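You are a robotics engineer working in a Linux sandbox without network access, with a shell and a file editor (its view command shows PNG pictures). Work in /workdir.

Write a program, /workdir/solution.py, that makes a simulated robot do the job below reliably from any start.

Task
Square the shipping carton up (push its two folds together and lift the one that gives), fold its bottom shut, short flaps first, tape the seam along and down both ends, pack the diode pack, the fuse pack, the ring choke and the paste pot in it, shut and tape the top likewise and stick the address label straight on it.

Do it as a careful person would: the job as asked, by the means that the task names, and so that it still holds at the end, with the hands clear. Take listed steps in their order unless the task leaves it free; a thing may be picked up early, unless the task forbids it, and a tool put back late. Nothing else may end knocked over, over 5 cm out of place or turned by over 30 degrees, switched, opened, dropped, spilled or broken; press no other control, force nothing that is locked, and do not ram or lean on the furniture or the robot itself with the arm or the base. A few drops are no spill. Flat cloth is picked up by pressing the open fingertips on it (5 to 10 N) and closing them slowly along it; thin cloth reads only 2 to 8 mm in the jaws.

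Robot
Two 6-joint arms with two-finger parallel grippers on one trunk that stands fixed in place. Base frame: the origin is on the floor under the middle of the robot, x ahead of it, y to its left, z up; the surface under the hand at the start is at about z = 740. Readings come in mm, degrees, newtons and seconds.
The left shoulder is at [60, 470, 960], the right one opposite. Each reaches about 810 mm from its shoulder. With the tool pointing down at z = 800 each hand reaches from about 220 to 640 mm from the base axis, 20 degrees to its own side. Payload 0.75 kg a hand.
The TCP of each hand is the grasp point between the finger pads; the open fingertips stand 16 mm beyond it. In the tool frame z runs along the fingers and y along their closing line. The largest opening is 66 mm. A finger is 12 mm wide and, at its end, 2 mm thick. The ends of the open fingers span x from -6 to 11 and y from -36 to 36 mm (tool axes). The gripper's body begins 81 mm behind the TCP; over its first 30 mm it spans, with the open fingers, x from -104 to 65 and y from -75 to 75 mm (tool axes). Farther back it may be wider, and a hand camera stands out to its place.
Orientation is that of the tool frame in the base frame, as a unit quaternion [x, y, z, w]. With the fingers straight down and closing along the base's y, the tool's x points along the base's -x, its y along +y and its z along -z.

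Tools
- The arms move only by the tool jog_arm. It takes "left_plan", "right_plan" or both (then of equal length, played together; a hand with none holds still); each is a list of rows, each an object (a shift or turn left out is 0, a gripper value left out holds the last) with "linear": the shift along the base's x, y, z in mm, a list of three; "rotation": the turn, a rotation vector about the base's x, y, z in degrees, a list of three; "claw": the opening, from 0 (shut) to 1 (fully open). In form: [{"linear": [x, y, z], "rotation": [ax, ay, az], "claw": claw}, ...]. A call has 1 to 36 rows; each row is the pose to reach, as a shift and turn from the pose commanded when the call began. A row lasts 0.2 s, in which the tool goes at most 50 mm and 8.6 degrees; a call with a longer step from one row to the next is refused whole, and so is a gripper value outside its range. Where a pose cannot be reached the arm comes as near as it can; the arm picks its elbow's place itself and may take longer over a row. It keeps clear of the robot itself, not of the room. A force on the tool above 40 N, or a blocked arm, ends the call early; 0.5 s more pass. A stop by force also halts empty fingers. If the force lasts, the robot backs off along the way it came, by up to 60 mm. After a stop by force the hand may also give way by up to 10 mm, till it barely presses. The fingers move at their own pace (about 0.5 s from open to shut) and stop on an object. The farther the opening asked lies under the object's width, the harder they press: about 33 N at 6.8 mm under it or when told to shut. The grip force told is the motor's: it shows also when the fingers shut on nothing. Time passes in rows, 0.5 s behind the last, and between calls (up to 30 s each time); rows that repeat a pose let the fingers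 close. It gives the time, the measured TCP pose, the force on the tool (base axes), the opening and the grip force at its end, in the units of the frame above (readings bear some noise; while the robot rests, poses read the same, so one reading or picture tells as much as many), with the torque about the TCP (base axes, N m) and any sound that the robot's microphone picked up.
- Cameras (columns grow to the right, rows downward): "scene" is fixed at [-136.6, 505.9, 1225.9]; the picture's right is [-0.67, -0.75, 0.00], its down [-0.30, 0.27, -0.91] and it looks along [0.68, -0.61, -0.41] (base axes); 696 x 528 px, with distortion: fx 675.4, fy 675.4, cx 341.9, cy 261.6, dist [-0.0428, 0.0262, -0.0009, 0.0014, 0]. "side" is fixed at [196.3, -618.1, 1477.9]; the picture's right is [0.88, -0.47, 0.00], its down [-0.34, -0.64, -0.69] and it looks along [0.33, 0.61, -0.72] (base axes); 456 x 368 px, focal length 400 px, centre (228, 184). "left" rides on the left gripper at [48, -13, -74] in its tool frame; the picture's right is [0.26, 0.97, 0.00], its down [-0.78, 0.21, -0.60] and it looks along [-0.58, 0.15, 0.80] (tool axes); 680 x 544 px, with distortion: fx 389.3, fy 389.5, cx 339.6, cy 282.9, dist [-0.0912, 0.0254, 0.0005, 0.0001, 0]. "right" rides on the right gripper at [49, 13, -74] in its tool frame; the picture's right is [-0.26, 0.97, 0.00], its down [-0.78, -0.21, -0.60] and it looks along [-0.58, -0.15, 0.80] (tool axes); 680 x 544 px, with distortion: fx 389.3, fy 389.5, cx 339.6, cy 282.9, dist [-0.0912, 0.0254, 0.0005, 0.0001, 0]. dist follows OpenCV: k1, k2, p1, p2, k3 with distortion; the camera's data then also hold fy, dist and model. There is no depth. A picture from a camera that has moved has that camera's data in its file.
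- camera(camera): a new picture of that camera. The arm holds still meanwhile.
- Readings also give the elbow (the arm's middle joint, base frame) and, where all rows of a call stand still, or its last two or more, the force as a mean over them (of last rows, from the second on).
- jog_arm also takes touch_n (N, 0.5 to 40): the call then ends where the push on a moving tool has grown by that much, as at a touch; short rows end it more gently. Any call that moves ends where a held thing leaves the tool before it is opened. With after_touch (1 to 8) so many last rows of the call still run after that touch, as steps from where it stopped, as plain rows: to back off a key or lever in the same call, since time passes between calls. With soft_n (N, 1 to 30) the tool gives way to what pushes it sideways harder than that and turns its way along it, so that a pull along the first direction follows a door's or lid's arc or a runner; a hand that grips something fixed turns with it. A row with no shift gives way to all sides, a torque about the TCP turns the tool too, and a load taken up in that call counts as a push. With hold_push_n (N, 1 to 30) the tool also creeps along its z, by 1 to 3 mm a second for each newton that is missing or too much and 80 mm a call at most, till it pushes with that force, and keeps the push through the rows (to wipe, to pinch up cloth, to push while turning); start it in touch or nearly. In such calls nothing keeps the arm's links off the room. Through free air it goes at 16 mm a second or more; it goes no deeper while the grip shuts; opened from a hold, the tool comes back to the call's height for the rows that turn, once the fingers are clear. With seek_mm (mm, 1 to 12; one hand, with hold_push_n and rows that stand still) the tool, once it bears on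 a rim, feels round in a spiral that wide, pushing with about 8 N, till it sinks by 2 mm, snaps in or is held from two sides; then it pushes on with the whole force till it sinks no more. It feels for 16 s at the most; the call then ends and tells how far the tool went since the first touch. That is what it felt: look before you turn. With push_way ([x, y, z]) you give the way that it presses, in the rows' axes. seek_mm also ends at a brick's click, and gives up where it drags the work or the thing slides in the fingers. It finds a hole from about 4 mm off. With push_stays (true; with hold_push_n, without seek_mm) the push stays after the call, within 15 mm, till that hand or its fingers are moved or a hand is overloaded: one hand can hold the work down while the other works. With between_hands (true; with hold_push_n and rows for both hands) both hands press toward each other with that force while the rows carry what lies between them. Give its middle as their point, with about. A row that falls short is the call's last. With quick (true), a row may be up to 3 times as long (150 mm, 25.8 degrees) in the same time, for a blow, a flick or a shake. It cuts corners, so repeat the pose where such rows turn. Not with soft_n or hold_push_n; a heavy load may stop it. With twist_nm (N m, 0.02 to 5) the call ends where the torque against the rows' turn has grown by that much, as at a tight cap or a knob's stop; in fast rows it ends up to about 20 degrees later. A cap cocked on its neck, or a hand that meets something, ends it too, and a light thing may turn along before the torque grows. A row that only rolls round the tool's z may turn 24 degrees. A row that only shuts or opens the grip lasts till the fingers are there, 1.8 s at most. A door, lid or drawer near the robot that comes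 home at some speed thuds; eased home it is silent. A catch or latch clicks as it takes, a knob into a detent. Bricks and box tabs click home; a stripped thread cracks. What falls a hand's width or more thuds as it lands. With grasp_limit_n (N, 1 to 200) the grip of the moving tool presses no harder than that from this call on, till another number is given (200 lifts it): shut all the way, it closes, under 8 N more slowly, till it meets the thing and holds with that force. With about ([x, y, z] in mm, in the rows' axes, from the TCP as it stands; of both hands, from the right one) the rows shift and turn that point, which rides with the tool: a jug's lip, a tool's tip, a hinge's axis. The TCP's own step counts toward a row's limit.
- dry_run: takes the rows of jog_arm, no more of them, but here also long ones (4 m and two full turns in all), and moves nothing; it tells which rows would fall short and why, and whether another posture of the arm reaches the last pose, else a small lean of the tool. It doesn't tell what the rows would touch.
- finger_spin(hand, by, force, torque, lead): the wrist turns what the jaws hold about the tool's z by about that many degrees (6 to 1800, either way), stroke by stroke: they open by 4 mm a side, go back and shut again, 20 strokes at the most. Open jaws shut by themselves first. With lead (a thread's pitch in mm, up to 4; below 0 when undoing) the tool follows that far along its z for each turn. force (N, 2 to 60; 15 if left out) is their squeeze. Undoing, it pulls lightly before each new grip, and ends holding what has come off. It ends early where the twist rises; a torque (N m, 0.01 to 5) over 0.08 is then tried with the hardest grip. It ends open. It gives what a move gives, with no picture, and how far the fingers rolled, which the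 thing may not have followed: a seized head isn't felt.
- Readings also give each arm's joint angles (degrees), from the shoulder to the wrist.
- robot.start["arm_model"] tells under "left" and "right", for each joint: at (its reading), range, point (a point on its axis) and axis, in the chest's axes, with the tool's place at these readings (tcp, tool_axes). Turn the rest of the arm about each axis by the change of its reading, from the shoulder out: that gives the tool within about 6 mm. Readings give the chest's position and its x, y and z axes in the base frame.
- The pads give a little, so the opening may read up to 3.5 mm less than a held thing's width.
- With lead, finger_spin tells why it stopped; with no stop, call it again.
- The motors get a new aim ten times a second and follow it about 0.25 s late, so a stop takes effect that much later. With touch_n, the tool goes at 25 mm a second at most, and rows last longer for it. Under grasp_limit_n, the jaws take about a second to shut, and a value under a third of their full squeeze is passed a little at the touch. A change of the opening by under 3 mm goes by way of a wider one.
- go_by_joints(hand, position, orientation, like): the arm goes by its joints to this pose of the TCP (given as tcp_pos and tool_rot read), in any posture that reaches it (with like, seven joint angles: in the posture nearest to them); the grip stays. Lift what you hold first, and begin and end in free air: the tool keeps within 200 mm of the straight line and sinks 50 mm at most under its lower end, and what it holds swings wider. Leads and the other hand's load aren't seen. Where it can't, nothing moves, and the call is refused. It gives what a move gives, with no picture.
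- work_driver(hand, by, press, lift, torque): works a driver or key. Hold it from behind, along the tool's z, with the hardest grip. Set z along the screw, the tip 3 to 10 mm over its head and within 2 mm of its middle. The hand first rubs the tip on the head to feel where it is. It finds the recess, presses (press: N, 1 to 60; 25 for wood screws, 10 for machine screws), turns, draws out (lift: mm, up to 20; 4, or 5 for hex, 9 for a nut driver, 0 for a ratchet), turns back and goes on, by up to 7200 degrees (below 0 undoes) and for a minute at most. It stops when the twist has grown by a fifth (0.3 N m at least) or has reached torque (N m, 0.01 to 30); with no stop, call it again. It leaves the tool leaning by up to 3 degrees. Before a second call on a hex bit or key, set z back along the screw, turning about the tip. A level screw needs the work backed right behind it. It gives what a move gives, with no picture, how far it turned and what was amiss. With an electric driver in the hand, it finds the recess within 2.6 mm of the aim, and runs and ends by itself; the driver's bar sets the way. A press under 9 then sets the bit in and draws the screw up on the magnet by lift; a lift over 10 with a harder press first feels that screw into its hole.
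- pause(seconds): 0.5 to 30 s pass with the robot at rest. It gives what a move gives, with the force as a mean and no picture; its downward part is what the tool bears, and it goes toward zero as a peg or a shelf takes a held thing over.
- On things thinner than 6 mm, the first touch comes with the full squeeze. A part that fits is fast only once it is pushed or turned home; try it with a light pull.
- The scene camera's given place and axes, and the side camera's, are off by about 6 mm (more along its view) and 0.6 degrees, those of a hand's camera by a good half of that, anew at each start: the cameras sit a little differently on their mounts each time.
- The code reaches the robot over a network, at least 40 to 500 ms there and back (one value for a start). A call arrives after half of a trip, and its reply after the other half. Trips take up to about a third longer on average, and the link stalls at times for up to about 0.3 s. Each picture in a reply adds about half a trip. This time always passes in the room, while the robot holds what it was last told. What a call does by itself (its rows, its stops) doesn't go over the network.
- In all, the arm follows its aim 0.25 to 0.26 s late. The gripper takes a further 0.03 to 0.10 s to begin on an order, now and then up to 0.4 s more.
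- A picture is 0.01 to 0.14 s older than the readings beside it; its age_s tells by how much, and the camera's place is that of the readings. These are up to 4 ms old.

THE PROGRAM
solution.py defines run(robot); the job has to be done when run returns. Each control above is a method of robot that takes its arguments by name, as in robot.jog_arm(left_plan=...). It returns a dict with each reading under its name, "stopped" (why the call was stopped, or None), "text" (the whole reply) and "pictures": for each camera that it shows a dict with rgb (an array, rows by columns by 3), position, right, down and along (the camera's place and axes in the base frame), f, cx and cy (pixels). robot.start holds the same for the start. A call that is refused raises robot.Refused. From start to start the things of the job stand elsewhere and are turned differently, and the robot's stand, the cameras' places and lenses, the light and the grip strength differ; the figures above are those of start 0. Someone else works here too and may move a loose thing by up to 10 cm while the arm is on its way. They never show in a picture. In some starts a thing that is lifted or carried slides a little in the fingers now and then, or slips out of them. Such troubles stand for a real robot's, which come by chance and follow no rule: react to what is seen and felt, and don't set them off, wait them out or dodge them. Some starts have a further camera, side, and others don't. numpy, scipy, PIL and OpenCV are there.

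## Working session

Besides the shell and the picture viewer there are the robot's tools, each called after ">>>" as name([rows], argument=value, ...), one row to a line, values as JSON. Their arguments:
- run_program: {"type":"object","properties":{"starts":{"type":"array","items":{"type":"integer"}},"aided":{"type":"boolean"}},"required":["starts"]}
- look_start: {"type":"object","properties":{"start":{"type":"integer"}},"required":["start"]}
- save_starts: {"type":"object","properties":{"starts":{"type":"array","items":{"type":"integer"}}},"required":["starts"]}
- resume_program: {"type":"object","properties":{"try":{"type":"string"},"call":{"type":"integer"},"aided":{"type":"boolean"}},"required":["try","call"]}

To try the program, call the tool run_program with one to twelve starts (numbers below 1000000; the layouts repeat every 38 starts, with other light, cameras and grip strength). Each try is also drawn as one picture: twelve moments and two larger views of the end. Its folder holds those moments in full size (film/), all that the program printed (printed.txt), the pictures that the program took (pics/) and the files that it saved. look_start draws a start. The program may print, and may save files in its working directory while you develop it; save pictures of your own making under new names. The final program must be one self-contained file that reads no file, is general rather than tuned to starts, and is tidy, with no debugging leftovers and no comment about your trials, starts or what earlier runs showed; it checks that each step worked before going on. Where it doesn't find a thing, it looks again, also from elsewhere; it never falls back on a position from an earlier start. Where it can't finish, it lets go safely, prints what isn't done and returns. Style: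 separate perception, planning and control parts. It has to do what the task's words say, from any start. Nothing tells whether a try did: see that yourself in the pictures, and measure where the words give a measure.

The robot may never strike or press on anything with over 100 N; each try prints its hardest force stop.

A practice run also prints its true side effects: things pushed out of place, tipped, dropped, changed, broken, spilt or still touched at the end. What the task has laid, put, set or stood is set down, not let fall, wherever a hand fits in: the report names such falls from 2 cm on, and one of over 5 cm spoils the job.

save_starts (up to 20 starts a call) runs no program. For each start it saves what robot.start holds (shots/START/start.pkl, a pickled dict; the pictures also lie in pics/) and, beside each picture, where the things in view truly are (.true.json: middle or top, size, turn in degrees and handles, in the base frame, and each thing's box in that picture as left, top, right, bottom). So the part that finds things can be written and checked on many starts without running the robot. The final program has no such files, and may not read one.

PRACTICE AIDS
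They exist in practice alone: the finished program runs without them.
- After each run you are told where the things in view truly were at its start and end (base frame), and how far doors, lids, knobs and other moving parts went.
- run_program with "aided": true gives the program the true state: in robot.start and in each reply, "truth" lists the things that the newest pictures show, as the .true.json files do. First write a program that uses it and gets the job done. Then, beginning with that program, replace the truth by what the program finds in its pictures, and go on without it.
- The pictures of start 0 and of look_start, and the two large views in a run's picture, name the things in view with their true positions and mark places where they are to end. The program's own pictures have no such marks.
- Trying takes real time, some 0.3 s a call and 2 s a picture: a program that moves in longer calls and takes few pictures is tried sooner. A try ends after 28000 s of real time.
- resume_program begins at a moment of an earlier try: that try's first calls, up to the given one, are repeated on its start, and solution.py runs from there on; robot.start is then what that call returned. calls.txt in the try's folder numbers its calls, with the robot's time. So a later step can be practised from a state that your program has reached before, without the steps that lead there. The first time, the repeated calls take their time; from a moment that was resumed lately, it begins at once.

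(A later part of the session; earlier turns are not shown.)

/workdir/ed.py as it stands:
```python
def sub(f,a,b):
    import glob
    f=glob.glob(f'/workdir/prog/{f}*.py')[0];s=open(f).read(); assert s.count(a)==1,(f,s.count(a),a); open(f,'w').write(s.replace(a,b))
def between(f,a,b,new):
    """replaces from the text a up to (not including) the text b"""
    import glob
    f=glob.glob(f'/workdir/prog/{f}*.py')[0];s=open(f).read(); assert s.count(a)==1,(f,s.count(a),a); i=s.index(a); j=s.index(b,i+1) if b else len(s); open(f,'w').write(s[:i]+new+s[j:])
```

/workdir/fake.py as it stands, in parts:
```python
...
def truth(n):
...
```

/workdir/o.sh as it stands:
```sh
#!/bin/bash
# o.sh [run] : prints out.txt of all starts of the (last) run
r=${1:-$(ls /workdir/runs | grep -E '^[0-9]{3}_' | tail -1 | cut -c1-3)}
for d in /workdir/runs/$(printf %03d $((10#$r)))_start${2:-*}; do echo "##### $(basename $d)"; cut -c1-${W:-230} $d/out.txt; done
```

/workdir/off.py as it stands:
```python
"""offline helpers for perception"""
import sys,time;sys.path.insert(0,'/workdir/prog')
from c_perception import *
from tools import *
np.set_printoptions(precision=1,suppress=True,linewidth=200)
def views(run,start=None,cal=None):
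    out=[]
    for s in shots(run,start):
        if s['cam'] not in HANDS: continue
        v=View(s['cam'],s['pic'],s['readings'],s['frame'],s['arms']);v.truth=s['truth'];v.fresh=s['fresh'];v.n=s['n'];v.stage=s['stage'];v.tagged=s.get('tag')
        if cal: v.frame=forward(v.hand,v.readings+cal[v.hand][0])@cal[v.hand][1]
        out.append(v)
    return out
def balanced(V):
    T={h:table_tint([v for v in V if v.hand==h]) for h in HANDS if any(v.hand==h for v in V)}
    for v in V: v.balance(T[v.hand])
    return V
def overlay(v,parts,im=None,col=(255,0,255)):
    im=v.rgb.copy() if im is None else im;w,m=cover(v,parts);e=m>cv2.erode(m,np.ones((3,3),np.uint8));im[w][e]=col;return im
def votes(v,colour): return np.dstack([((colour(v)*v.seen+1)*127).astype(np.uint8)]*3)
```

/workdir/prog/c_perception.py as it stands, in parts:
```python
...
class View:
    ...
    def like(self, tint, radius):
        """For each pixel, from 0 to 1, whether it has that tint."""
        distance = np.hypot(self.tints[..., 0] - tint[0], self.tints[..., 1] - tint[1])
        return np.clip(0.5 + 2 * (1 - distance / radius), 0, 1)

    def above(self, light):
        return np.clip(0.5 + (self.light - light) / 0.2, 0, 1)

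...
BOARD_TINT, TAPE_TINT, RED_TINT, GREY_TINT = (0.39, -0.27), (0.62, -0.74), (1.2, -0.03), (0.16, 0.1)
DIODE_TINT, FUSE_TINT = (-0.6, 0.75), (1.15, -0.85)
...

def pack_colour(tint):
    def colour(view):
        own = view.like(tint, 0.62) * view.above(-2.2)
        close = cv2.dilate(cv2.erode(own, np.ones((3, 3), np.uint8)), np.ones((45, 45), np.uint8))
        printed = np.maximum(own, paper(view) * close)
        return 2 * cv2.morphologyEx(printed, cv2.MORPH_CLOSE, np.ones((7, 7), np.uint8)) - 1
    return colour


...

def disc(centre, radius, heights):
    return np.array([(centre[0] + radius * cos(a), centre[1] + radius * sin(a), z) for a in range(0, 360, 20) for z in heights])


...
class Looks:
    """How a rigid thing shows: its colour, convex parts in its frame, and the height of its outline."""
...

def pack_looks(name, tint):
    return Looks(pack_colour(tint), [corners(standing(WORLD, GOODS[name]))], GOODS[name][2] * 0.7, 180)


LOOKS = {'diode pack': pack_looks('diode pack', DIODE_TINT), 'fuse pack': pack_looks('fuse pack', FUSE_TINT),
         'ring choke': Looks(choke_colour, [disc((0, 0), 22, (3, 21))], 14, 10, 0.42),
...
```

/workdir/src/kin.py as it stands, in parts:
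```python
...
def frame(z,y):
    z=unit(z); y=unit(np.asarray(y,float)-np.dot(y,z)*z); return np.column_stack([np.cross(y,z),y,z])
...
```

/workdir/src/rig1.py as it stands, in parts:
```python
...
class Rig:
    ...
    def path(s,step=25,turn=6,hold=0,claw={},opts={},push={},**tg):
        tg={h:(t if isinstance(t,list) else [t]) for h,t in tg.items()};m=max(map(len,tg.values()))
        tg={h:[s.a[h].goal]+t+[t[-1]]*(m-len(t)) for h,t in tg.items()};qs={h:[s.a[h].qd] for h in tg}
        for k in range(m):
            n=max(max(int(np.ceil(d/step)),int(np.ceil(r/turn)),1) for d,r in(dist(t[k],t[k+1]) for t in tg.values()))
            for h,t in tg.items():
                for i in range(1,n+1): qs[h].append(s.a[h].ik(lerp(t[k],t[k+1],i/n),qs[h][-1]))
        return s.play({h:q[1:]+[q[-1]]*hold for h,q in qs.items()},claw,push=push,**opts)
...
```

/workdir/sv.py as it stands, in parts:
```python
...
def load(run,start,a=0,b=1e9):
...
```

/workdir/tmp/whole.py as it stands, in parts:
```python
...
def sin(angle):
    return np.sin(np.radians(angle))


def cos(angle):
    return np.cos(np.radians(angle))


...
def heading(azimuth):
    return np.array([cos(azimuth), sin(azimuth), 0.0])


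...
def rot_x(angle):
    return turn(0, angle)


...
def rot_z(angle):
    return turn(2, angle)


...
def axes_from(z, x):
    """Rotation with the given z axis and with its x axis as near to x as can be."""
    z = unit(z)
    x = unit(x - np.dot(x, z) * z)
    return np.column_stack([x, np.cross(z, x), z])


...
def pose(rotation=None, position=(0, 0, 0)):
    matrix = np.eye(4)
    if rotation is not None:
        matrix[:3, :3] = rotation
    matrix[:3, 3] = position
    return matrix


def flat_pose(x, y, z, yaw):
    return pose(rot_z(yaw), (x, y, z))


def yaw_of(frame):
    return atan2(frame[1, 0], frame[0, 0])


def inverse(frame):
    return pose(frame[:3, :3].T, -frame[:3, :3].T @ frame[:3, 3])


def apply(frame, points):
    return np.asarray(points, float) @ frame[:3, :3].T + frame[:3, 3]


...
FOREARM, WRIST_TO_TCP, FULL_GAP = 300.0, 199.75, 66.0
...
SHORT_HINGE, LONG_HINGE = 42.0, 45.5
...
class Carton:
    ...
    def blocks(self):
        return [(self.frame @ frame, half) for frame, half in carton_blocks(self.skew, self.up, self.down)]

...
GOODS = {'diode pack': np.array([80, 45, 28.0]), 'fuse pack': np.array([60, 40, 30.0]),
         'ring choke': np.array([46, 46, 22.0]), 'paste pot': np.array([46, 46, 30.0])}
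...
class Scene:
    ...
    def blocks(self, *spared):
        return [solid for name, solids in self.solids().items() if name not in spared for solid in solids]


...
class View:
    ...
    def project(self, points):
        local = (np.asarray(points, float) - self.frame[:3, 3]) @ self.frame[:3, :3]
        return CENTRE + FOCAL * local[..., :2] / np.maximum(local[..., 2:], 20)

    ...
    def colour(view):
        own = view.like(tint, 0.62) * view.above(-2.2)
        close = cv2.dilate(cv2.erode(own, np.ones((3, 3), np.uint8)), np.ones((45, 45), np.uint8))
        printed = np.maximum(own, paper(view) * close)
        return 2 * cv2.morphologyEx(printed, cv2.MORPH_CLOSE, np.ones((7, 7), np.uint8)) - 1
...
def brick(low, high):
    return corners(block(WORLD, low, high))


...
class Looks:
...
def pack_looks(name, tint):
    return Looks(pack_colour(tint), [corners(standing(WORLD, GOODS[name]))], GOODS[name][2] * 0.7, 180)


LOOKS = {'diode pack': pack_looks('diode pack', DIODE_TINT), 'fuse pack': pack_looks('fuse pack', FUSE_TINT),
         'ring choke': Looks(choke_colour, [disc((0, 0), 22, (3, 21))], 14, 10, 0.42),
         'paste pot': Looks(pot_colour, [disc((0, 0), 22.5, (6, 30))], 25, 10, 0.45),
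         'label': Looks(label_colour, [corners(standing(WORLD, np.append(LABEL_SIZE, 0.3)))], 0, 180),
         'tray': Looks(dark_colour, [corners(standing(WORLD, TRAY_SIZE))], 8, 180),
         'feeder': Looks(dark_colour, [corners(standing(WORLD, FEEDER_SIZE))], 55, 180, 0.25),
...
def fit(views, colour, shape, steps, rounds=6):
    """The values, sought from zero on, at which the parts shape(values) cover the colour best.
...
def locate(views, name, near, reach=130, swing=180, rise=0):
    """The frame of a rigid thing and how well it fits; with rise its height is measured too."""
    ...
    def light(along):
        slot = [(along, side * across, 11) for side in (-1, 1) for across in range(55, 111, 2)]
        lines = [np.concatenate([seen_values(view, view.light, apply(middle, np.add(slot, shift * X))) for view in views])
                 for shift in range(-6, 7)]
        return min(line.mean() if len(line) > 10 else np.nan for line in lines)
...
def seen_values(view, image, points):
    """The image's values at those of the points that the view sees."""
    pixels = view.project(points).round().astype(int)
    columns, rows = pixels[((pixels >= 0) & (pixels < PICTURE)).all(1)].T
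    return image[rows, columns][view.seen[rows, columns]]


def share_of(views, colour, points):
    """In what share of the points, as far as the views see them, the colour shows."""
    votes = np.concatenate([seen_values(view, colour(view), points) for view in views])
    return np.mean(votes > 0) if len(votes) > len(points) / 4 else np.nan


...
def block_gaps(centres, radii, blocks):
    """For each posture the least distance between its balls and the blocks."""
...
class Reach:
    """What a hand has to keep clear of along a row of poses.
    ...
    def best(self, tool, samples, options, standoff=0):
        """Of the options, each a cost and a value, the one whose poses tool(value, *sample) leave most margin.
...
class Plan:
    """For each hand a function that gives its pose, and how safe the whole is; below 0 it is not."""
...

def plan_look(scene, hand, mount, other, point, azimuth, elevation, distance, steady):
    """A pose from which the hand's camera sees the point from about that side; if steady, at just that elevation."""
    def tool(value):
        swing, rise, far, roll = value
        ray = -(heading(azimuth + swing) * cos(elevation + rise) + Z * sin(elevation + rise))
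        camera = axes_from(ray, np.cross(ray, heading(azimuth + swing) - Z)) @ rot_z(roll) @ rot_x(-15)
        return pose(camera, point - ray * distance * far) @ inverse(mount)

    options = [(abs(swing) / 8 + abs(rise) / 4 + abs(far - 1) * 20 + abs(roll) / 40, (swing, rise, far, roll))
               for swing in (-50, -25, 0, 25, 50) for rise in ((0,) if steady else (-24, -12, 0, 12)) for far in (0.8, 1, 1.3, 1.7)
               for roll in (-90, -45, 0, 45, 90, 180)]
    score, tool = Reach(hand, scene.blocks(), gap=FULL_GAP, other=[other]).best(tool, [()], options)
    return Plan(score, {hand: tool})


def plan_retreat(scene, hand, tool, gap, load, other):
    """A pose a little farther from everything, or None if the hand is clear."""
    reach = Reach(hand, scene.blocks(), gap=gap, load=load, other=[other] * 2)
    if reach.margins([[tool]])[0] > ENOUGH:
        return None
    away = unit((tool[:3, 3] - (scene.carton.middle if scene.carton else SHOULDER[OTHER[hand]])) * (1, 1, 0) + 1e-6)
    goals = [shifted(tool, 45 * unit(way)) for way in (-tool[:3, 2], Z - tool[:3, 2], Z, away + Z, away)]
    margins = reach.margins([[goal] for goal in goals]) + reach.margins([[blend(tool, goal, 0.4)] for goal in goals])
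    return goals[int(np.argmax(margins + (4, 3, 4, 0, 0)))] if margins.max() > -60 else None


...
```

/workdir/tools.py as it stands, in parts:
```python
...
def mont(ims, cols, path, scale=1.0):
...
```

View /workdir/tmp/a.png

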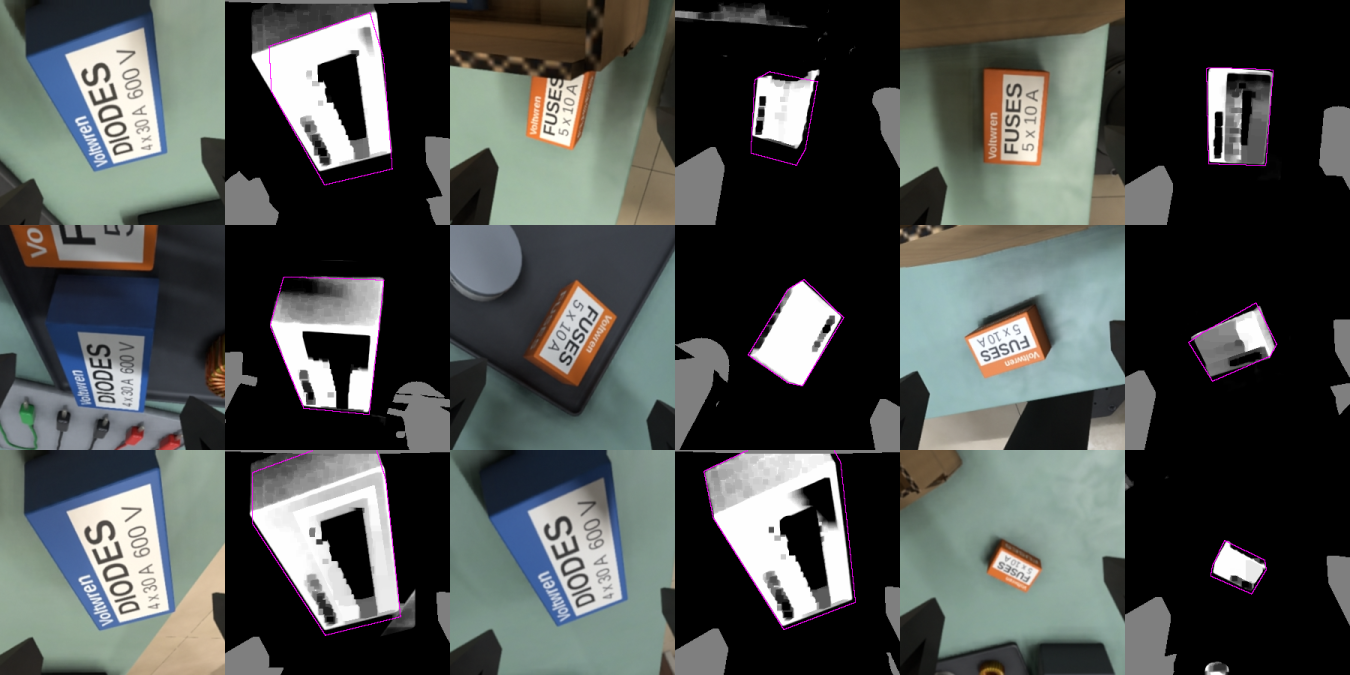

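```bash
cd /workdir && cat > tmp/t7.py <<'EOF'
import sys;sys.path.insert(0,'/workdir')
from sv import *
import pickle
out=[]
for st in (1,3,8,10,12,15,23,30):
    V=[v for v in load(70,st) if ('find_good' in v.tag or 'take>confirm' in v.tag)]
    seen={}
    for v in V:
        name=list(GOODS)[v.stage-10]
        if name not in v.scene.goods: continue
        k=(name,v.hand,v.tag,tuple((v.frame[:3,3]/25).round()))
        if k in seen: continue
        seen[k]=1;v.name=name;v.st=st;v.near=v.scene.goods[name];v.t=v.truth[name];v.scene=None;v.truth=None;v.rgb=v.rgb
        v.tints=v.tints.astype(np.float16);v.light=v.light.astype(np.float16)
        out.append(v)
pickle.dump(out,open('tmp/goods.pkl','wb'));print(len(out))
EOF
python tmp/t7.py; cat > tmp/t8.py <<'EOF'
import sys;sys.path.insert(0,'/workdir')
from sv import *
V=pickle.load(open('tmp/goods.pkl','rb'))
for v in V: v.tints=v.tints.astype(np.float32);v.light=v.light.astype(np.float32)
if __name__=='__main__':
  for name in GOODS:
    for kind in ('find','conf'):
      for hand in ('left','right'):
        R=[]
        for v in V:
            if v.name==name and v.hand==hand and (kind=='conf')==('confirm' in v.tag):
                f,q=locate([v],name,v.near,0 if kind=='conf' else 125);R.append((v.st,v.n,*(f[:2,3]-v.t['centre'][:2]),q,np.linalg.norm((f-v.near)[:2,3])))
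        R=np.array(R);bad=R[np.argsort(R[:,4])[:3]]
        print(name,kind,hand,len(R),'q med %.2f'%np.median(R[:,4]),'worst',[(int(r[0]),int(r[1]),round(r[4],2)) for r in bad],'max err',[(int(r[0]),int(r[1]),round(r[2]),round(r[3])) for r in R[np.argsort(-np.hypot(R[:,2],R[:,3]))[:2]]],'moved %.0f'%R[:,5].max() if kind=='conf' else '')
EOF
python tmp/t8.py; python - <<'EOF'
import sys;sys.path.insert(0,'/workdir/tmp');sys.path.insert(0,'/workdir')
from t8 import *
for v in V:
    if (v.st,v.n) in ((12,434),(1,337),(15,456),(30,589)):
        f=flat_pose(*v.t['centre'][:2],v.near[2,3],v.t['yaw']);
        for s in (-1,1):
            p=apply(f,[(s*40,y,14) for y in (-10,0,10)]);print(v.st,v.n,s,seen_values(v,v.tints[...,0],p).round(2),seen_values(v,v.tints[...,1],p).round(2),seen_values(v,v.light,p).round(2))
EOF
```

```text
135
diode pack find left 9 q med 0.73 worst [(3, 335, np.float64(0.42)), (3, 337, np.float64(0.64)), (12, 417, np.float64(0.72))] max err [(10, 433, 6, 0), (23, 364, 1, -6)] 
diode pack find right 15 q med 0.53 worst [(10, 451, np.float64(0.37)), (10, 457, np.float64(0.42)), (10, 449, np.float64(0.45))] max err [(10, 457, 8, -2), (10, 451, 7, 2)] 
diode pack conf left 8 q med 0.81 worst [(3, 340, np.float64(0.35)), (15, 456, np.float64(0.58)), (23, 366, np.float64(0.72))] max err [(15, 456, -2, 7), (3, 340, -5, 5)] moved 2
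diode pack conf right 7 q med 0.56 worst [(30, 589, np.float64(0.41)), (1, 337, np.float64(0.42)), (12, 434, np.float64(0.46))] max err [(12, 434, -3, 16), (23, 382, 3, -7)] moved 16
fuse pack find left 8 q med 0.73 worst [(3, 385, np.float64(0.45)), (15, 491, np.float64(0.58)), (23, 404, np.float64(0.59))] max err [(23, 404, 1, -5), (3, 387, -3, 4)] 
fuse pack find right 23 q med 0.45 worst [(12, 500, np.float64(0.16)), (15, 516, np.float64(0.29)), (30, 637, np.float64(0.3))] max err [(12, 500, -2, 14), (23, 419, 0, -6)] 
fuse pack conf left 7 q med 0.69 worst [(23, 406, np.float64(0.59)), (3, 389, np.float64(0.62)), (12, 487, np.float64(0.68))] max err [(23, 406, 0, -5), (15, 493, -1, 5)] moved 3
fuse pack conf right 6 q med 0.67 worst [(23, 421, np.float64(0.46)), (1, 417, np.float64(0.57)), (8, 435, np.float64(0.62))] max err [(23, 421, 0, -5), (8, 435, 0, -4)] moved 3
ring choke find left 6 q med 0.74 worst [(3, 419, np.float64(0.67)), (23, 445, np.float64(0.73)), (15, 576, np.float64(0.74))] max err [(15, 576, -4, 5), (3, 419, -4, 4)] 
ring choke find right 6 q med 0.46 worst [(1, 452, np.float64(0.42)), (8, 468, np.float64(0.44)), (12, 537, np.float64(0.45))] max err [(1, 452, 1, 4), (23, 459, 1, -4)] 
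ring choke conf left 6 q med 0.63 worst [(3, 421, np.float64(0.49)), (23, 447, np.float64(0.54)), (15, 578, np.float64(0.63))] max err [(3, 421, -6, 5), (15, 578, -4, 5)] moved 2
ring choke conf right 7 q med 0.62 worst [(12, 539, np.float64(-1.0)), (23, 461, np.float64(0.54)), (1, 454, np.float64(0.6))] max err [(12, 539, 73, 199), (23, 461, 0, -5)] moved 118
paste pot find left 7 q med 0.89 worst [(23, 481, np.float64(0.83)), (23, 495, np.float64(0.84)), (8, 487, np.float64(0.88))] max err [(15, 610, -4, 5), (3, 466, -5, 3)] 
paste pot find right 6 q med 0.68 worst [(15, 628, np.float64(0.63)), (12, 580, np.float64(0.66)), (23, 510, np.float64(0.67))] max err [(15, 628, -4, 3), (23, 510, 0, -5)] 
paste pot conf left 7 q med 0.63 worst [(23, 483, np.float64(0.16)), (23, 497, np.float64(0.32)), (8, 489, np.float64(0.56))] max err [(23, 483, -8, -1), (23, 497, -6, -4)] moved 8
paste pot conf right 7 q med 0.55 worst [(15, 641, np.float64(0.19)), (15, 630, np.float64(0.2)), (23, 512, np.float64(0.55))] max err [(15, 630, -15, 20), (15, 641, -13, 20)] moved 20
1 337 -1 [0.2 0.2 0.2] [0.1 0.1 0.1] [0.4 0.3 0.4]
1 337 1 [-0.1 -0. ] [0.3 0.3] [-1.4 -1.5]
12 434 -1 [ 0.2  0.2 -0.1] [0.1 0.1 0.4] [ 0.4  0.2 -0.2]
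12 434 1 [-0. -0. -0.] [0.3 0.3 0.3] [-1.5 -1.5 -1.5]
15 456 -1 [ 0.2  0.2 -0.4] [0.  0.1 0.6] [ 0.4  0.2 -0.5]
15 456 1 [-0. -0. -0.] [0.4 0.4 0.5] [-1.2 -1.3 -1.3]
30 589 -1 [0.2 0.2 0.2] [0.1 0.1 0.1] [ 0.1 -0.4  0.4]
30 589 1 [-0.2 -0.2] [0.4 0.4] [-1.5 -1.5]
```

```bash
cd /workdir && cat > tmp/t9.py <<'EOF'
import sys;sys.path.insert(0,'/workdir/tmp');sys.path.insert(0,'/workdir')
from t8 import *
want=[tuple(map(int,a.split('/'))) for a in sys.argv[1:]];ims=[]
for w in want:
  for v in V:
    if (v.st,v.n)==w:
        name=v.name;f,q=locate([v],name,v.near,0 if 'confirm' in v.tag else 125)
        m=LOOKS[name].colour(v)*v.seen;im=np.dstack([((m+1)*127).astype(np.uint8)]*3)
        overlay(v,[apply(f,p) for p in LOOKS[name].parts],im)
        c=v.project(v.near[:3,3]).astype(int).clip(150,394);s=np.s_[c[1]-150:c[1]+150,c[0]-150:c[0]+150]
        ims+=[tag(v.rgb[s].copy(),f'{w} {q:.2f}'),im[s]]
mont(ims,6,'tmp/a.png',.75)
EOF
python tmp/t9.py 3/335 3/340 3/385 1/452 12/537 3/421 23/483 23/497 15/630 12/539 23/512 8/489
```

```text
(no output)
```

View /workdir/tmp/a.png

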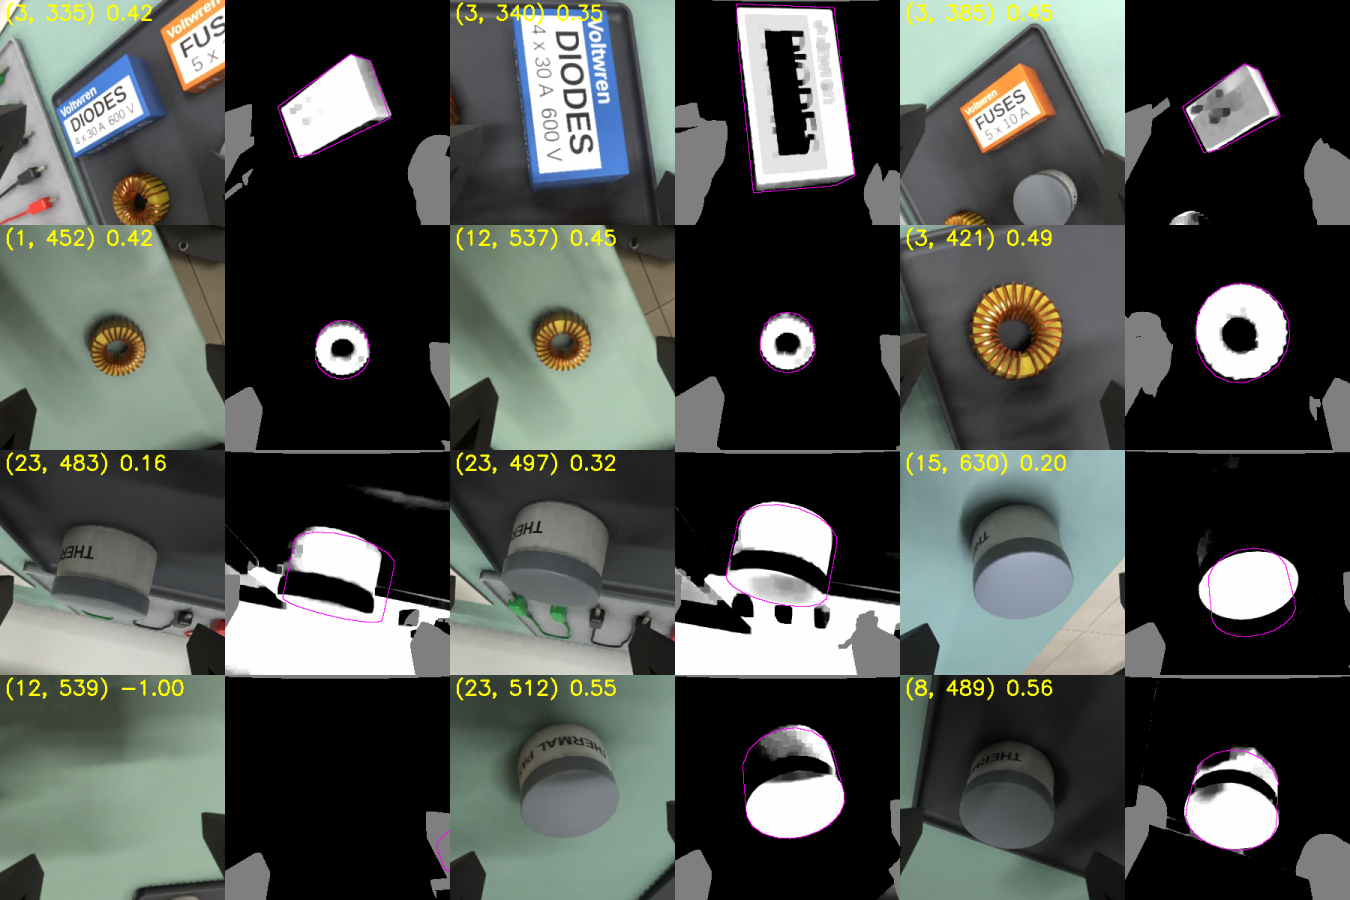

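```bash
cd /workdir && cat > tmp/e2.py <<'EOF'
import sys;sys.path.insert(0,'/workdir')
from ed import *
between('c_','def pack_colour','def disc(','''def solid(votes):
    """The patches that have the votes, with their holes filled and with the pixel that blur takes from their edge."""
    mask = cv2.morphologyEx((votes > 0.5).astype(np.uint8), cv2.MORPH_CLOSE, np.ones((7, 7), np.uint8))
    outlines, _ = cv2.findContours(mask, cv2.RETR_EXTERNAL, cv2.CHAIN_APPROX_SIMPLE)
    return 2 * cv2.dilate(cv2.drawContours(mask, outlines, -1, 1, -1), np.ones((3, 3), np.uint8)).astype(np.float32) - 1


def pack_colour(lit, shaded):
    def colour(view):
        own = np.maximum(view.like(lit, 0.62), view.like(shaded, 0.2) * (1 - view.above(-0.8))) * view.above(-2.2)
        close = cv2.dilate(cv2.erode(own, np.ones((3, 3), np.uint8)), np.ones((45, 45), np.uint8))
        return solid(np.maximum(own, view.like((0.2, 0.05), 0.16) * view.above(0) * close))
    return colour


def choke_colour(view):
    return solid(view.like((0.55, -1.25), 0.8) * view.above(-2.6) * (1 - view.like(FUSE_TINT, 0.3)))


def pot_colour(view):
    """Grey, and lighter than the grey tray if that lies round it."""
    mat = view.like((0, 0), 0.07)
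    on_mat = np.clip(4 * cv2.blur(mat, (151, 151)) - 1, 0, 1)
    grey = view.like(GREY_TINT, 0.1 + 0.03 * on_mat) * (1 - mat) * view.seen
    around = cv2.blur(grey * np.clip(view.light + 1, -0.5, 0.5), (151, 151)) - 1 - 0.7 * on_mat
    return 2 * cv2.morphologyEx(grey * view.above(around + 0.23), cv2.MORPH_CLOSE, np.ones((9, 9), np.uint8)) - 1


''')
sub('c_','''def pack_looks(name, tint):
    return Looks(pack_colour(tint), [''','''def pack_looks(name, *tints):
    return Looks(pack_colour(*tints), [''')
sub('c_',"pack_looks('diode pack', DIODE_TINT), 'fuse pack': pack_looks('fuse pack', FUSE_TINT),","pack_looks('diode pack', DIODE_TINT, (-0.08, 0.4)), 'fuse pack': pack_looks('fuse pack', FUSE_TINT, FUSE_TINT),")
EOF
python tmp/e2.py; grep -n "solid" prog/c_perception.py | head; sed -i 's/^def solid(votes)/def patches(votes)/; s/return solid(/return patches(/' prog/c_perception.py; grep -n "patches" prog/c_perception.py; head -12 off.py
```

```text
201:def solid(votes):
212:        return solid(np.maximum(own, view.like((0.2, 0.05), 0.16) * view.above(0) * close))
217:    return solid(view.like((0.55, -1.25), 0.8) * view.above(-2.6) * (1 - view.like(FUSE_TINT, 0.3)))
265:         'flat carton': Looks(board_colour, [corners(solid) for solid in flat_carton(WORLD).blocks()], 6, 180)}
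375:        values, quality = fit(views, board_colour, lambda v: [corners(solid) for solid in changed(start, v).blocks()], steps, rounds)
392:    window, part = cover(view, [corners(solid) for solid in carton.blocks()])
201:def patches(votes):
202:    """The patches that have the votes, with their holes filled and with the pixel that blur takes from their edge."""
212:        return patches(np.maximum(own, view.like((0.2, 0.05), 0.16) * view.above(0) * close))
217:    return patches(view.like((0.55, -1.25), 0.8) * view.above(-2.6) * (1 - view.like(FUSE_TINT, 0.3)))
396:    _, patches = cv2.connectedComponents(cv2.morphologyEx((votes > 0.5).astype(np.uint8), cv2.MORPH_OPEN, margin[:11, :11]))
397:    own = np.isin(patches, patches[(mask > 0) & (patches > 0)]) & shows_bench(view, edge)
"""offline helpers for perception"""
import sys,time;sys.path.insert(0,'/workdir/prog')
from c_perception import *
from tools import *
np.set_printoptions(precision=1,suppress=True,linewidth=200)
def views(run,start=None,cal=None):
    out=[]
    for s in shots(run,start):
        if s['cam'] not in HANDS: continue
        v=View(s['cam'],s['pic'],s['readings'],s['frame'],s['arms']);v.truth=s['truth'];v.fresh=s['fresh'];v.n=s['n'];v.stage=s['stage'];v.tagged=s.get('tag')
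        if cal: v.frame=forward(v.hand,v.readings+cal[v.hand][0])@cal[v.hand][1]
        out.append(v)
```

```bash
cd /workdir && sed -i 's/^def patches(votes)/def filled(votes)/; s/return patches(/return filled(/' prog/c_perception.py; python tmp/t8.py | sed 's/np.float64//g'
```

```text
diode pack find left 9 q med 0.82 worst [(10, 433, (0.7)), (1, 319, (0.72)), (8, 384, (0.75))] max err [(3, 335, -5, 5), (3, 337, -4, 4)] 
diode pack find right 15 q med 0.86 worst [(10, 451, (0.7)), (10, 457, (0.75)), (10, 525, (0.77))] max err [(10, 457, 7, -2), (10, 451, 7, 0)] 
diode pack conf left 8 q med 0.80 worst [(15, 456, (0.72)), (10, 435, (0.73)), (1, 321, (0.77))] max err [(15, 456, -3, 6), (3, 340, -5, 4)] moved 2
diode pack conf right 7 q med 0.83 worst [(23, 382, (0.6)), (30, 589, (0.63)), (1, 337, (0.72))] max err [(23, 382, 1, -4), (30, 589, 2, 3)] moved 3
fuse pack find left 8 q med 0.91 worst [(3, 385, (0.71)), (15, 491, (0.76)), (23, 404, (0.77))] max err [(23, 404, 1, -5), (3, 387, -4, 4)] 
fuse pack find right 23 q med 0.65 worst [(12, 500, (0.27)), (30, 639, (0.33)), (15, 516, (0.45))] max err [(12, 500, 0, 12), (23, 419, 1, -6)] 
fuse pack conf left 7 q med 0.83 worst [(23, 406, (0.7)), (3, 389, (0.76)), (15, 493, (0.8))] max err [(23, 406, 0, -5), (3, 389, -4, 4)] moved 2
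fuse pack conf right 6 q med 0.80 worst [(23, 421, (0.59)), (1, 417, (0.77)), (8, 435, (0.78))] max err [(23, 421, 0, -5), (8, 435, 0, -4)] moved 3
ring choke find left 6 q med 0.90 worst [(3, 419, (0.86)), (23, 445, (0.89)), (15, 576, (0.9))] max err [(3, 419, -5, 4), (15, 576, -4, 5)] 
ring choke find right 6 q med 0.64 worst [(1, 452, (0.6)), (12, 537, (0.63)), (8, 468, (0.63))] max err [(23, 459, 0, -6), (1, 452, 1, 4)] 
ring choke conf left 6 q med 0.77 worst [(3, 421, (0.68)), (23, 447, (0.7)), (15, 578, (0.77))] max err [(3, 421, -6, 5), (15, 578, -5, 5)] moved 2
ring choke conf right 7 q med 0.75 worst [(12, 539, (-1.0)), (23, 461, (0.66)), (1, 454, (0.74))] max err [(12, 539, 73, 199), (23, 461, -1, -5)] moved 118
paste pot find left 7 q med 0.87 worst [(12, 567, (0.82)), (23, 481, (0.82)), (23, 495, (0.83))] max err [(15, 610, -4, 5), (3, 466, -5, 3)] 
paste pot find right 6 q med 0.79 worst [(12, 580, (0.76)), (15, 628, (0.77)), (3, 480, (0.79))] max err [(23, 510, 0, -5), (15, 628, -4, 3)] 
paste pot conf left 7 q med 0.61 worst [(23, 483, (0.16)), (23, 497, (0.32)), (8, 489, (0.41))] max err [(23, 483, -8, -1), (23, 497, -6, -4)] moved 8
paste pot conf right 7 q med 0.63 worst [(15, 641, (0.49)), (15, 630, (0.51)), (3, 482, (0.63))] max err [(15, 641, -5, 5), (15, 630, -5, 4)] moved 2
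```

```bash
cd /workdir && cat > tmp/e3.py <<'EOF'
import sys;sys.path.insert(0,'/workdir')
from ed import *
sub('c_',"GOODS[name][2] * 0.7, 180)","GOODS[name][2] * 0.7, 180, 0.45)")
between('d_s','def plan_look','def plan_retreat','''def plan_look(scene, hand, mount, other, point, azimuth, elevation, distance, steady):
    """A pose from which the hand's camera sees the point from about that side; if steady, at just that elevation."""
    def sight(swing, rise):
        return heading(azimuth + swing) * cos(elevation + rise) + Z * sin(elevation + rise)

    def tool(value):
        swing, rise, far, roll = value
        ray = -sight(swing, rise)
        camera = axes_from(ray, np.cross(ray, heading(azimuth + swing) - Z)) @ rot_z(roll) @ rot_x(-15)
        return pose(camera, point - ray * distance * far) @ inverse(mount)

    @functools.cache
    def hidden(swing, rise):
        line = point + np.outer(np.linspace(0, 250, 11), sight(swing, rise))
        return scene.carton is not None and block_gaps(line, 0, scene.carton.blocks()) < 35

    options = [(abs(swing) / 8 + abs(rise) / 4 + abs(far - 1) * 20 + abs(roll) / 40 + 8 * hidden(swing, rise), (swing, rise, far, roll))
               for swing in (-50, -25, 0, 25, 50) for rise in ((0,) if steady else (-24, -12, 0, 12)) for far in (0.8, 1, 1.3, 1.7)
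               for roll in (-90, -45, 0, 45, 90, 180)]
    score, tool = Reach(hand, scene.blocks(), gap=FULL_GAP, other=[other]).best(tool, [()], options)
    return Plan(score, {hand: tool})


''')
sub('d_s',"return scene.carton is not None and block_gaps(line, 0, scene.carton.blocks()) < 35","return screen is not None and block_gaps(line, 0, screen.blocks()) < 35")
sub('d_s',"    def sight(swing, rise):","    screen = scene.carton if scene.carton and np.linalg.norm(point - scene.carton.middle) > 90 else None\n\n    def sight(swing, rise):")
EOF
python tmp/e3.py; python - <<'EOF'
from sv import *
for st in (3,12,15,23):
    for v in load(70,st):
        if 'see_inside' in v.tag:
            c=v.scene.carton
            print(st,v.n,list(GOODS)[v.stage-10],[round(share_of([v],LOOKS[n].colour,apply(c.frame,[(x, y, GOODS[n][2] - SHORT_HINGE) for x in range(-96, 97, 4) for y in range(-66, 67, 4)])),3) for n in GOODS])
EOF
```

```text
3 369 diode pack [np.float64(0.142), np.float64(0.001), np.float64(0.206), np.float64(0.086)]
3 416 fuse pack [np.float64(0.144), np.float64(0.122), np.float64(0.337), np.float64(0.114)]
3 450 ring choke [np.float64(0.14), np.float64(0.175), np.float64(0.316), np.float64(0.12)]
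3 498 paste pot [np.float64(0.136), np.float64(0.149), np.float64(0.435), np.float64(0.186)]
12 482 diode pack [np.float64(0.064), np.float64(0.051), np.float64(0.214), np.float64(0.065)]
12 521 fuse pack [np.float64(0.07), np.float64(0.135), np.float64(0.3), np.float64(0.092)]
12 564 ring choke [np.float64(0.086), np.float64(0.189), np.float64(0.368), np.float64(0.108)]
12 595 paste pot [np.float64(0.084), np.float64(0.201), np.float64(0.376), np.float64(0.171)]
15 488 diode pack [np.float64(0.095), np.float64(0.0), np.float64(0.196), np.float64(0.065)]
15 573 fuse pack [np.float64(0.068), np.float64(0.067), np.float64(0.21), np.float64(0.075)]
15 607 ring choke [np.float64(0.073), np.float64(0.131), np.float64(0.277), np.float64(0.088)]
15 666 paste pot [np.float64(0.075), np.float64(0.129), np.float64(0.277), np.float64(0.142)]
23 401 diode pack [np.float64(0.079), np.float64(0.023), np.float64(0.269), np.float64(0.051)]
23 442 fuse pack [np.float64(0.083), np.float64(0.151), np.float64(0.403), np.float64(0.07)]
23 478 ring choke [np.float64(0.077), np.float64(0.202), np.float64(0.357), np.float64(0.081)]
23 526 paste pot [np.float64(0.078), np.float64(0.151), np.float64(0.345), np.float64(0.117)]
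```

```bash
cd /workdir && ./o.sh 70 15 | cut -c1-200 | tail -24; grep -n "shove" runs/070_start15/trace.txt | sed -E 's/^[0-9]+:([0-9]+) t[0-9]+ [a-z_]+>/\1 /; s/>move//; s/\[ +/[/g; s/ +/ /g' | cut -c1-110 | tail -42
```

```text
849 !! ['heard: rip, rip']
854 !! ['heard: rip, rip']
855 !! ['heard: rip, rip']
864 !! ['heard: rip, snap, rip']
866 !! ['heard: snap']
879   see mine[ 396 -192  787]y-0 sk90 up[90 90 90 90] -> mine[ 398 -192  787]y0 sk90 up[90 90 92 92] | true  c[ 401 -196  787]y180t90
== 17 sticking the label on call 879 t0 real 2838
879   carry [380. -70.] 0
896   see mine[ 380 -142  787]y-0 sk90 up[90 90 90 90] -> mine[ 383 -143  787]y2 sk90 up[90 90 90 90] | true  c[ 387 -146  787]y-179t90
949   see mine[ 383 -143  787]y2 sk90 up[90 90 90 90] -> mine[ 382 -144  787]y2 sk90 up[90 90 90 90] | true  c[ 387 -146  787]y-179t90
== 18 putting the label feeder back call 949 t0 real 3023
953   carry [ 376. -170.] 0
971   see mine[ 376 -242  787]y0 sk90 up[90 90 90 90] -> mine[ 374 -241  787]y-1 sk90 up[90 90 90 90] | true  c[ 377 -244  787]y178t90
TROUBLE the label feeder is not back in its place @ 988 restore_feeder>_t
994   see mine[ 374 -241  787]y-1 sk90 up[90 90 90 90] -> mine[ 374 -241  787]y-1 sk90 up[90 90 92 92] | true  c[ 377 -244  787]y178t90
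TROUBLE the label feeder is not back in its place @ 998 restore_feeder>_t
1004   see mine[ 374 -241  787]y-1 sk90 up[90 90 92 92] -> mine[ 374 -241  787]y-1 sk90 up[90 90 92 92] | true  c[ 377 -244  787]y178t90
TROUBLE the label feeder is not back in its place @ 1008 restore_feeder>_t
1014   see mine[ 374 -241  787]y-1 sk90 up[90 90 92 92] -> mine[ 374 -241  787]y-1 sk90 up[90 90 92 92] | true  c[ 377 -244  787]y178t90
TROUBLE the label feeder is not back in its place @ 1018 restore_feeder>_t
1024   see mine[ 374 -241  787]y-1 sk90 up[90 90 92 92] -> mine[ 373 -241  787]y-1 sk90 up[90 90 92 92] | true  c[ 377 -244  787]y178t90
TROUBLE the label feeder is not back in its place @ 1028 restore_feeder>_t
1028 FAILED ("Trouble(Trouble('the label feeder is not back in its place'))", ['attempt'])
== end call 1028 t0 real 3202 cpu 151
53 shove_feeder>rest>travel |l [325 371 998] e[-1 -1 1] F[7 -3 2] g65.9/0 bw=178 rw=2 c[412 -207 742]y-96t0 
54 shove_feeder>approach>travel |r [327 -104 781] e[-1 0 1] F[3 1 3] g65.8/0 lw=2 c[412 -207 742]y-96t0 
55 shove_feeder>approach |r [332 -82 762] e[1 -1 0] F[-5 -6 4] g65.8/0 lw=2 c[412 -207 742]y-96t0 
56 shove_feeder>approach>settle |r [331 -80 762] e[0 1 0] F[-6 -5 6] g65.8/0 lw=2 c[412 -207 742]y-96t0 
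57 shove_feeder |r [334 -68 761] e[-1 -1 -1] F[-7 -10 7] g65.8/0 lw=2 c[412 -207 742]y-96t0 
58 shove_feeder>stay |r [334 -68 760] e[-1 -1 -1] F[-4 -18 8] g65.7/0 lw=2 c[412 -207 742]y-96t0 
59 shove_feeder |r [338 -22 761] e[2 -3 -1] F[-8 -23 10] g65.8/0 lw=2 c[412 -207 742]y-96t0 
60 shove_feeder |r [342 23 761] e[4 -5 -1] F[-8 -25 11] g65.8/0 lw=2 c[412 -207 742]y-96t0 
61 shove_feeder |r [344 70 762] e[5 -5 0] F[-7 -26 9] g65.8/0 lw=2 c[412 -207 742]y-96t0 
62 shove_feeder |r [346 118 762] e[6 -4 0] F[-6 -26 11] g65.8/0 lw=2 c[412 -207 742]y-96t0 
63 shove_feeder |r [348 166 763] e[8 -4 1] F[-8 -27 11] g65.8/0 lw=2 c[412 -207 742]y-96t0 
64 shove_feeder |r [334 144 756] e[1 -1 -6] F[7 12 -11] g65.8/0 lw=2 c[412 -207 742]y-96t0 
65 shove_feeder>leave |r [329 124 777] e[-1 1 -3] F[5 11 -10] g65.8/0 lw=2 c[412 -207 742]y-96t0 
66 shove_feeder>rest>travel |r [323 -371 1003] e[-3 1 6] F[8 3 1] g65.8/0 bw=178 rw=2 c[412 -207 742]y-96t0 
67 shove_feeder>find_feeder>find>look>travel |l [281 283 992] e[0 2 -4] F[-5 4 -4] g65.9/0 bw=178 rw=2 c[412 -
69 shove_feeder>find_feeder>find>look>travel |l [292 238 963] e[-1 1 -1] F[-4 6 -2] g65.9/0 bw=178 rw=2 c[412 
972 shove_feeder>rest>travel |r [327 -369 996] e[1 3 -1] F[-1 0 2] g65.8/0 c[377 -244 787]y178t90 
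973 shove_feeder>approach>travel |l [413 316 782] e[1 -1 -2] F[2 0 3] g66.1/0 c[377 -244 787]y178t90 
974 shove_feeder>approach |l [407 298 761] e[0 0 0] F[2 0 2] g66.1/0 c[377 -244 787]y178t90 
975 shove_feeder |l [401 284 762] e[0 1 1] F[9 0 -6] g66.1/0 c[377 -244 787]y178t90 
976 shove_feeder>stay |l [402 283 764] e[0 0 3] F[14 9 -7] g66.0/0 c[377 -244 787]y178t90 
977 shove_feeder |l [404 247 762] e[7 9 1] F[-3 16 4] g66.1/0 c[377 -244 787]y178t90 
978 shove_feeder |l [393 195 762] e[2 3 1] F[-4 16 5] g66.1/0 c[377 -244 787]y178t90 
979 shove_feeder |l [396 158 760] e[10 11 -1] F[-3 17 5] g66.0/0 c[377 -244 787]y178t90 
980 shove_feeder |l [386 104 763] e[6 4 2] F[-2 15 6] g65.7/0 c[377 -244 787]y178t90 
981 shove_feeder |l [384 59 765] e[10 5 4] F[-2 15 4] g65.6/0 c[377 -244 787]y178t90 
982 shove_feeder |l [382 78 761] e[0 0 0] F[8 -6 -8] g65.9/0 c[377 -244 787]y178t90 
983 shove_feeder>leave |l [388 95 784] e[0 -1 0] F[8 -7 -7] g65.9/0 c[377 -244 787]y178t90 
984 shove_feeder>rest>travel |r [329 -371 996] e[2 1 -1] F[-1 0 0] g65.8/0 c[377 -244 787]y178t90 
985 shove_feeder>find_feeder>find>look>travel |l [300 81 993] e[0 1 -1] F[0 0 -6] g65.9/0 c[377 -244 787]y178t
987 shove_feeder>find_feeder>find>look>travel |l [225 63 960] e[1 -1 1] F[5 -12 2] g65.9/0 c[377 -244 787]y178
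```

```bash
cd /workdir && python - <<'EOF'
from sv import *
V=load(70,15)
ims=[]
for v in V:
    if 'find_feeder' in v.tag and v.n<1000:
        t=v.truth['label feeder'];f=v.scene.feeder
        print(v.n,t['centre'],t['yaw']+90,t['size'],'| believed before',None if f is None else (f[:3,3].round(),round(yaw_of(f))))
        if v.n>940:
            g,q=locate([v],'feeder',f,40,20);print('    ->',g[:3,3].round(),round(yaw_of(g)),round(q,2))
            m=LOOKS['feeder'].colour(v)*v.seen;im=np.dstack([((m+1)*127).astype(np.uint8)]*3);overlay(v,[apply(g,p) for p in LOOKS['feeder'].parts],im)
            if len(ims)<8: ims+=[v.rgb,im]
for v in V:
    if 'see_inside' in v.tag: ims.append(v.rgb)
mont(ims,4,'tmp/a.png',.5)
EOF
```

```text
38 [356.0, -9.0, 777.0] -17.0 [120.0, 118.0, 75.0] | believed before None
40 [356.0, -9.0, 777.0] -17.0 [120.0, 118.0, 75.0] | believed before None
68 [376.0, 223.0, 777.0] -19.0 [120.0, 118.0, 75.0] | believed before (array([359., 230., 738.]), -17)
70 [376.0, 223.0, 777.0] -19.0 [120.0, 118.0, 75.0] | believed before (array([359., 230., 738.]), -17)
899 [376.0, 223.0, 777.0] -19.0 [120.0, 118.0, 75.0] | believed before (array([373., 226., 736.]), -19)
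901 [376.0, 223.0, 777.0] -19.0 [120.0, 118.0, 75.0] | believed before (array([373., 226., 736.]), -19)
951 [375.0, 223.0, 777.0] -20.0 [120.0, 118.0, 75.0] | believed before (array([373., 227., 737.]), -19)
    -> [382. 223. 737.] -19 0.5
953 [375.0, 223.0, 777.0] -20.0 [120.0, 118.0, 75.0] | believed before (array([373., 227., 737.]), -19)
    -> [382. 225. 737.] -19 0.51
986 [301.0, 26.0, 777.0] -35.0 [120.0, 118.0, 75.0] | believed before (array([354.,  -6., 737.]), -18)
    -> [301.  27. 737.] -35 0.41
988 [301.0, 26.0, 777.0] -35.0 [120.0, 118.0, 75.0] | believed before (array([354.,  -6., 737.]), -18)
    -> [308.  24. 737.] -35 0.5
996 [301.0, 26.0, 777.0] -35.0 [120.0, 118.0, 75.0] | believed before (array([304.,  25., 737.]), -35)
    -> [306.  23. 737.] -35 0.46
998 [301.0, 26.0, 777.0] -35.0 [120.0, 118.0, 75.0] | believed before (array([304.,  25., 737.]), -35)
    -> [306.  23. 737.] -34 0.48
```

View /workdir/tmp/a.png

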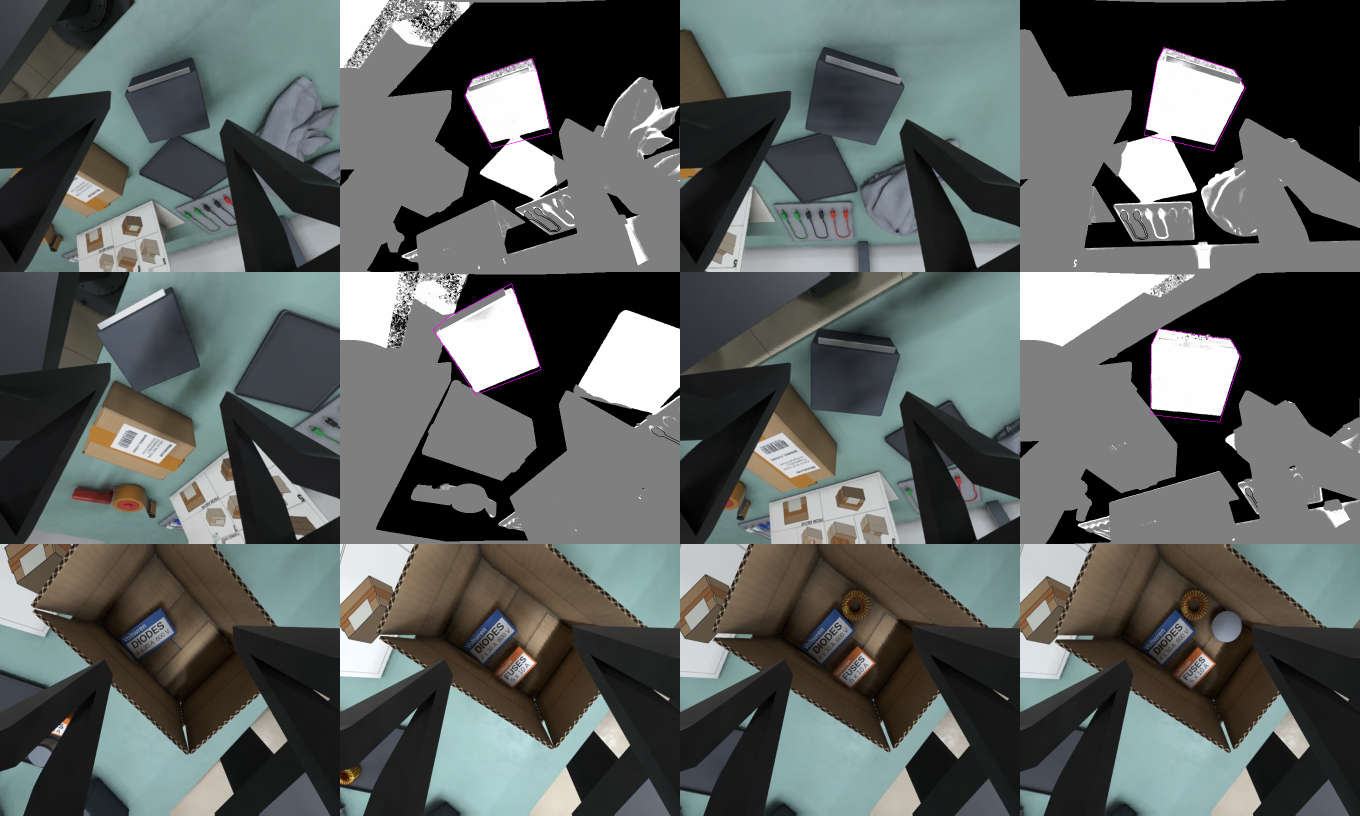

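```bash
cd /workdir && python - <<'EOF'
from sv import *
V=[v for v in load(70,15,940,1000) if 'find_feeder' in v.tag]
for S in (V[:2],V[2:]):
    t=S[0].truth['label feeder'];f=flat_pose(t['centre'][0]-3,t['centre'][1]+4,738,t['yaw']+90)
    col=lambda v: 1-2*v.like((0,0),0.1)
    for c in (dark_colour,):
        vals,q=fit(S,c,lambda v:[apply(f,brick((-59+v[0],-60+v[2],0),(59+v[1],60+v[3],75)))],(4,4,4,4),4);print(vals,q)
ims=[]
for v in V[:4]:
    t=v.truth['label feeder'];f=flat_pose(t['centre'][0]-3,t['centre'][1]+4,738,t['yaw']+90)
    im=v.rgb.copy();overlay(v,[apply(f,brick((-59,-60,0),(59,60,75)))],im);c=v.project(f[:3,3]+40*Z).astype(int).clip(150,394);ims.append(im[c[1]-150:c[1]+150,c[0]-150:c[0]+150])
mont(ims,4,'tmp/a.png',1.1)
EOF
```

```text
[10.  -3.5  1.5 -2. ] 0.78871334
[11.  -2.5  1.5 -1.5] 0.76472926
```

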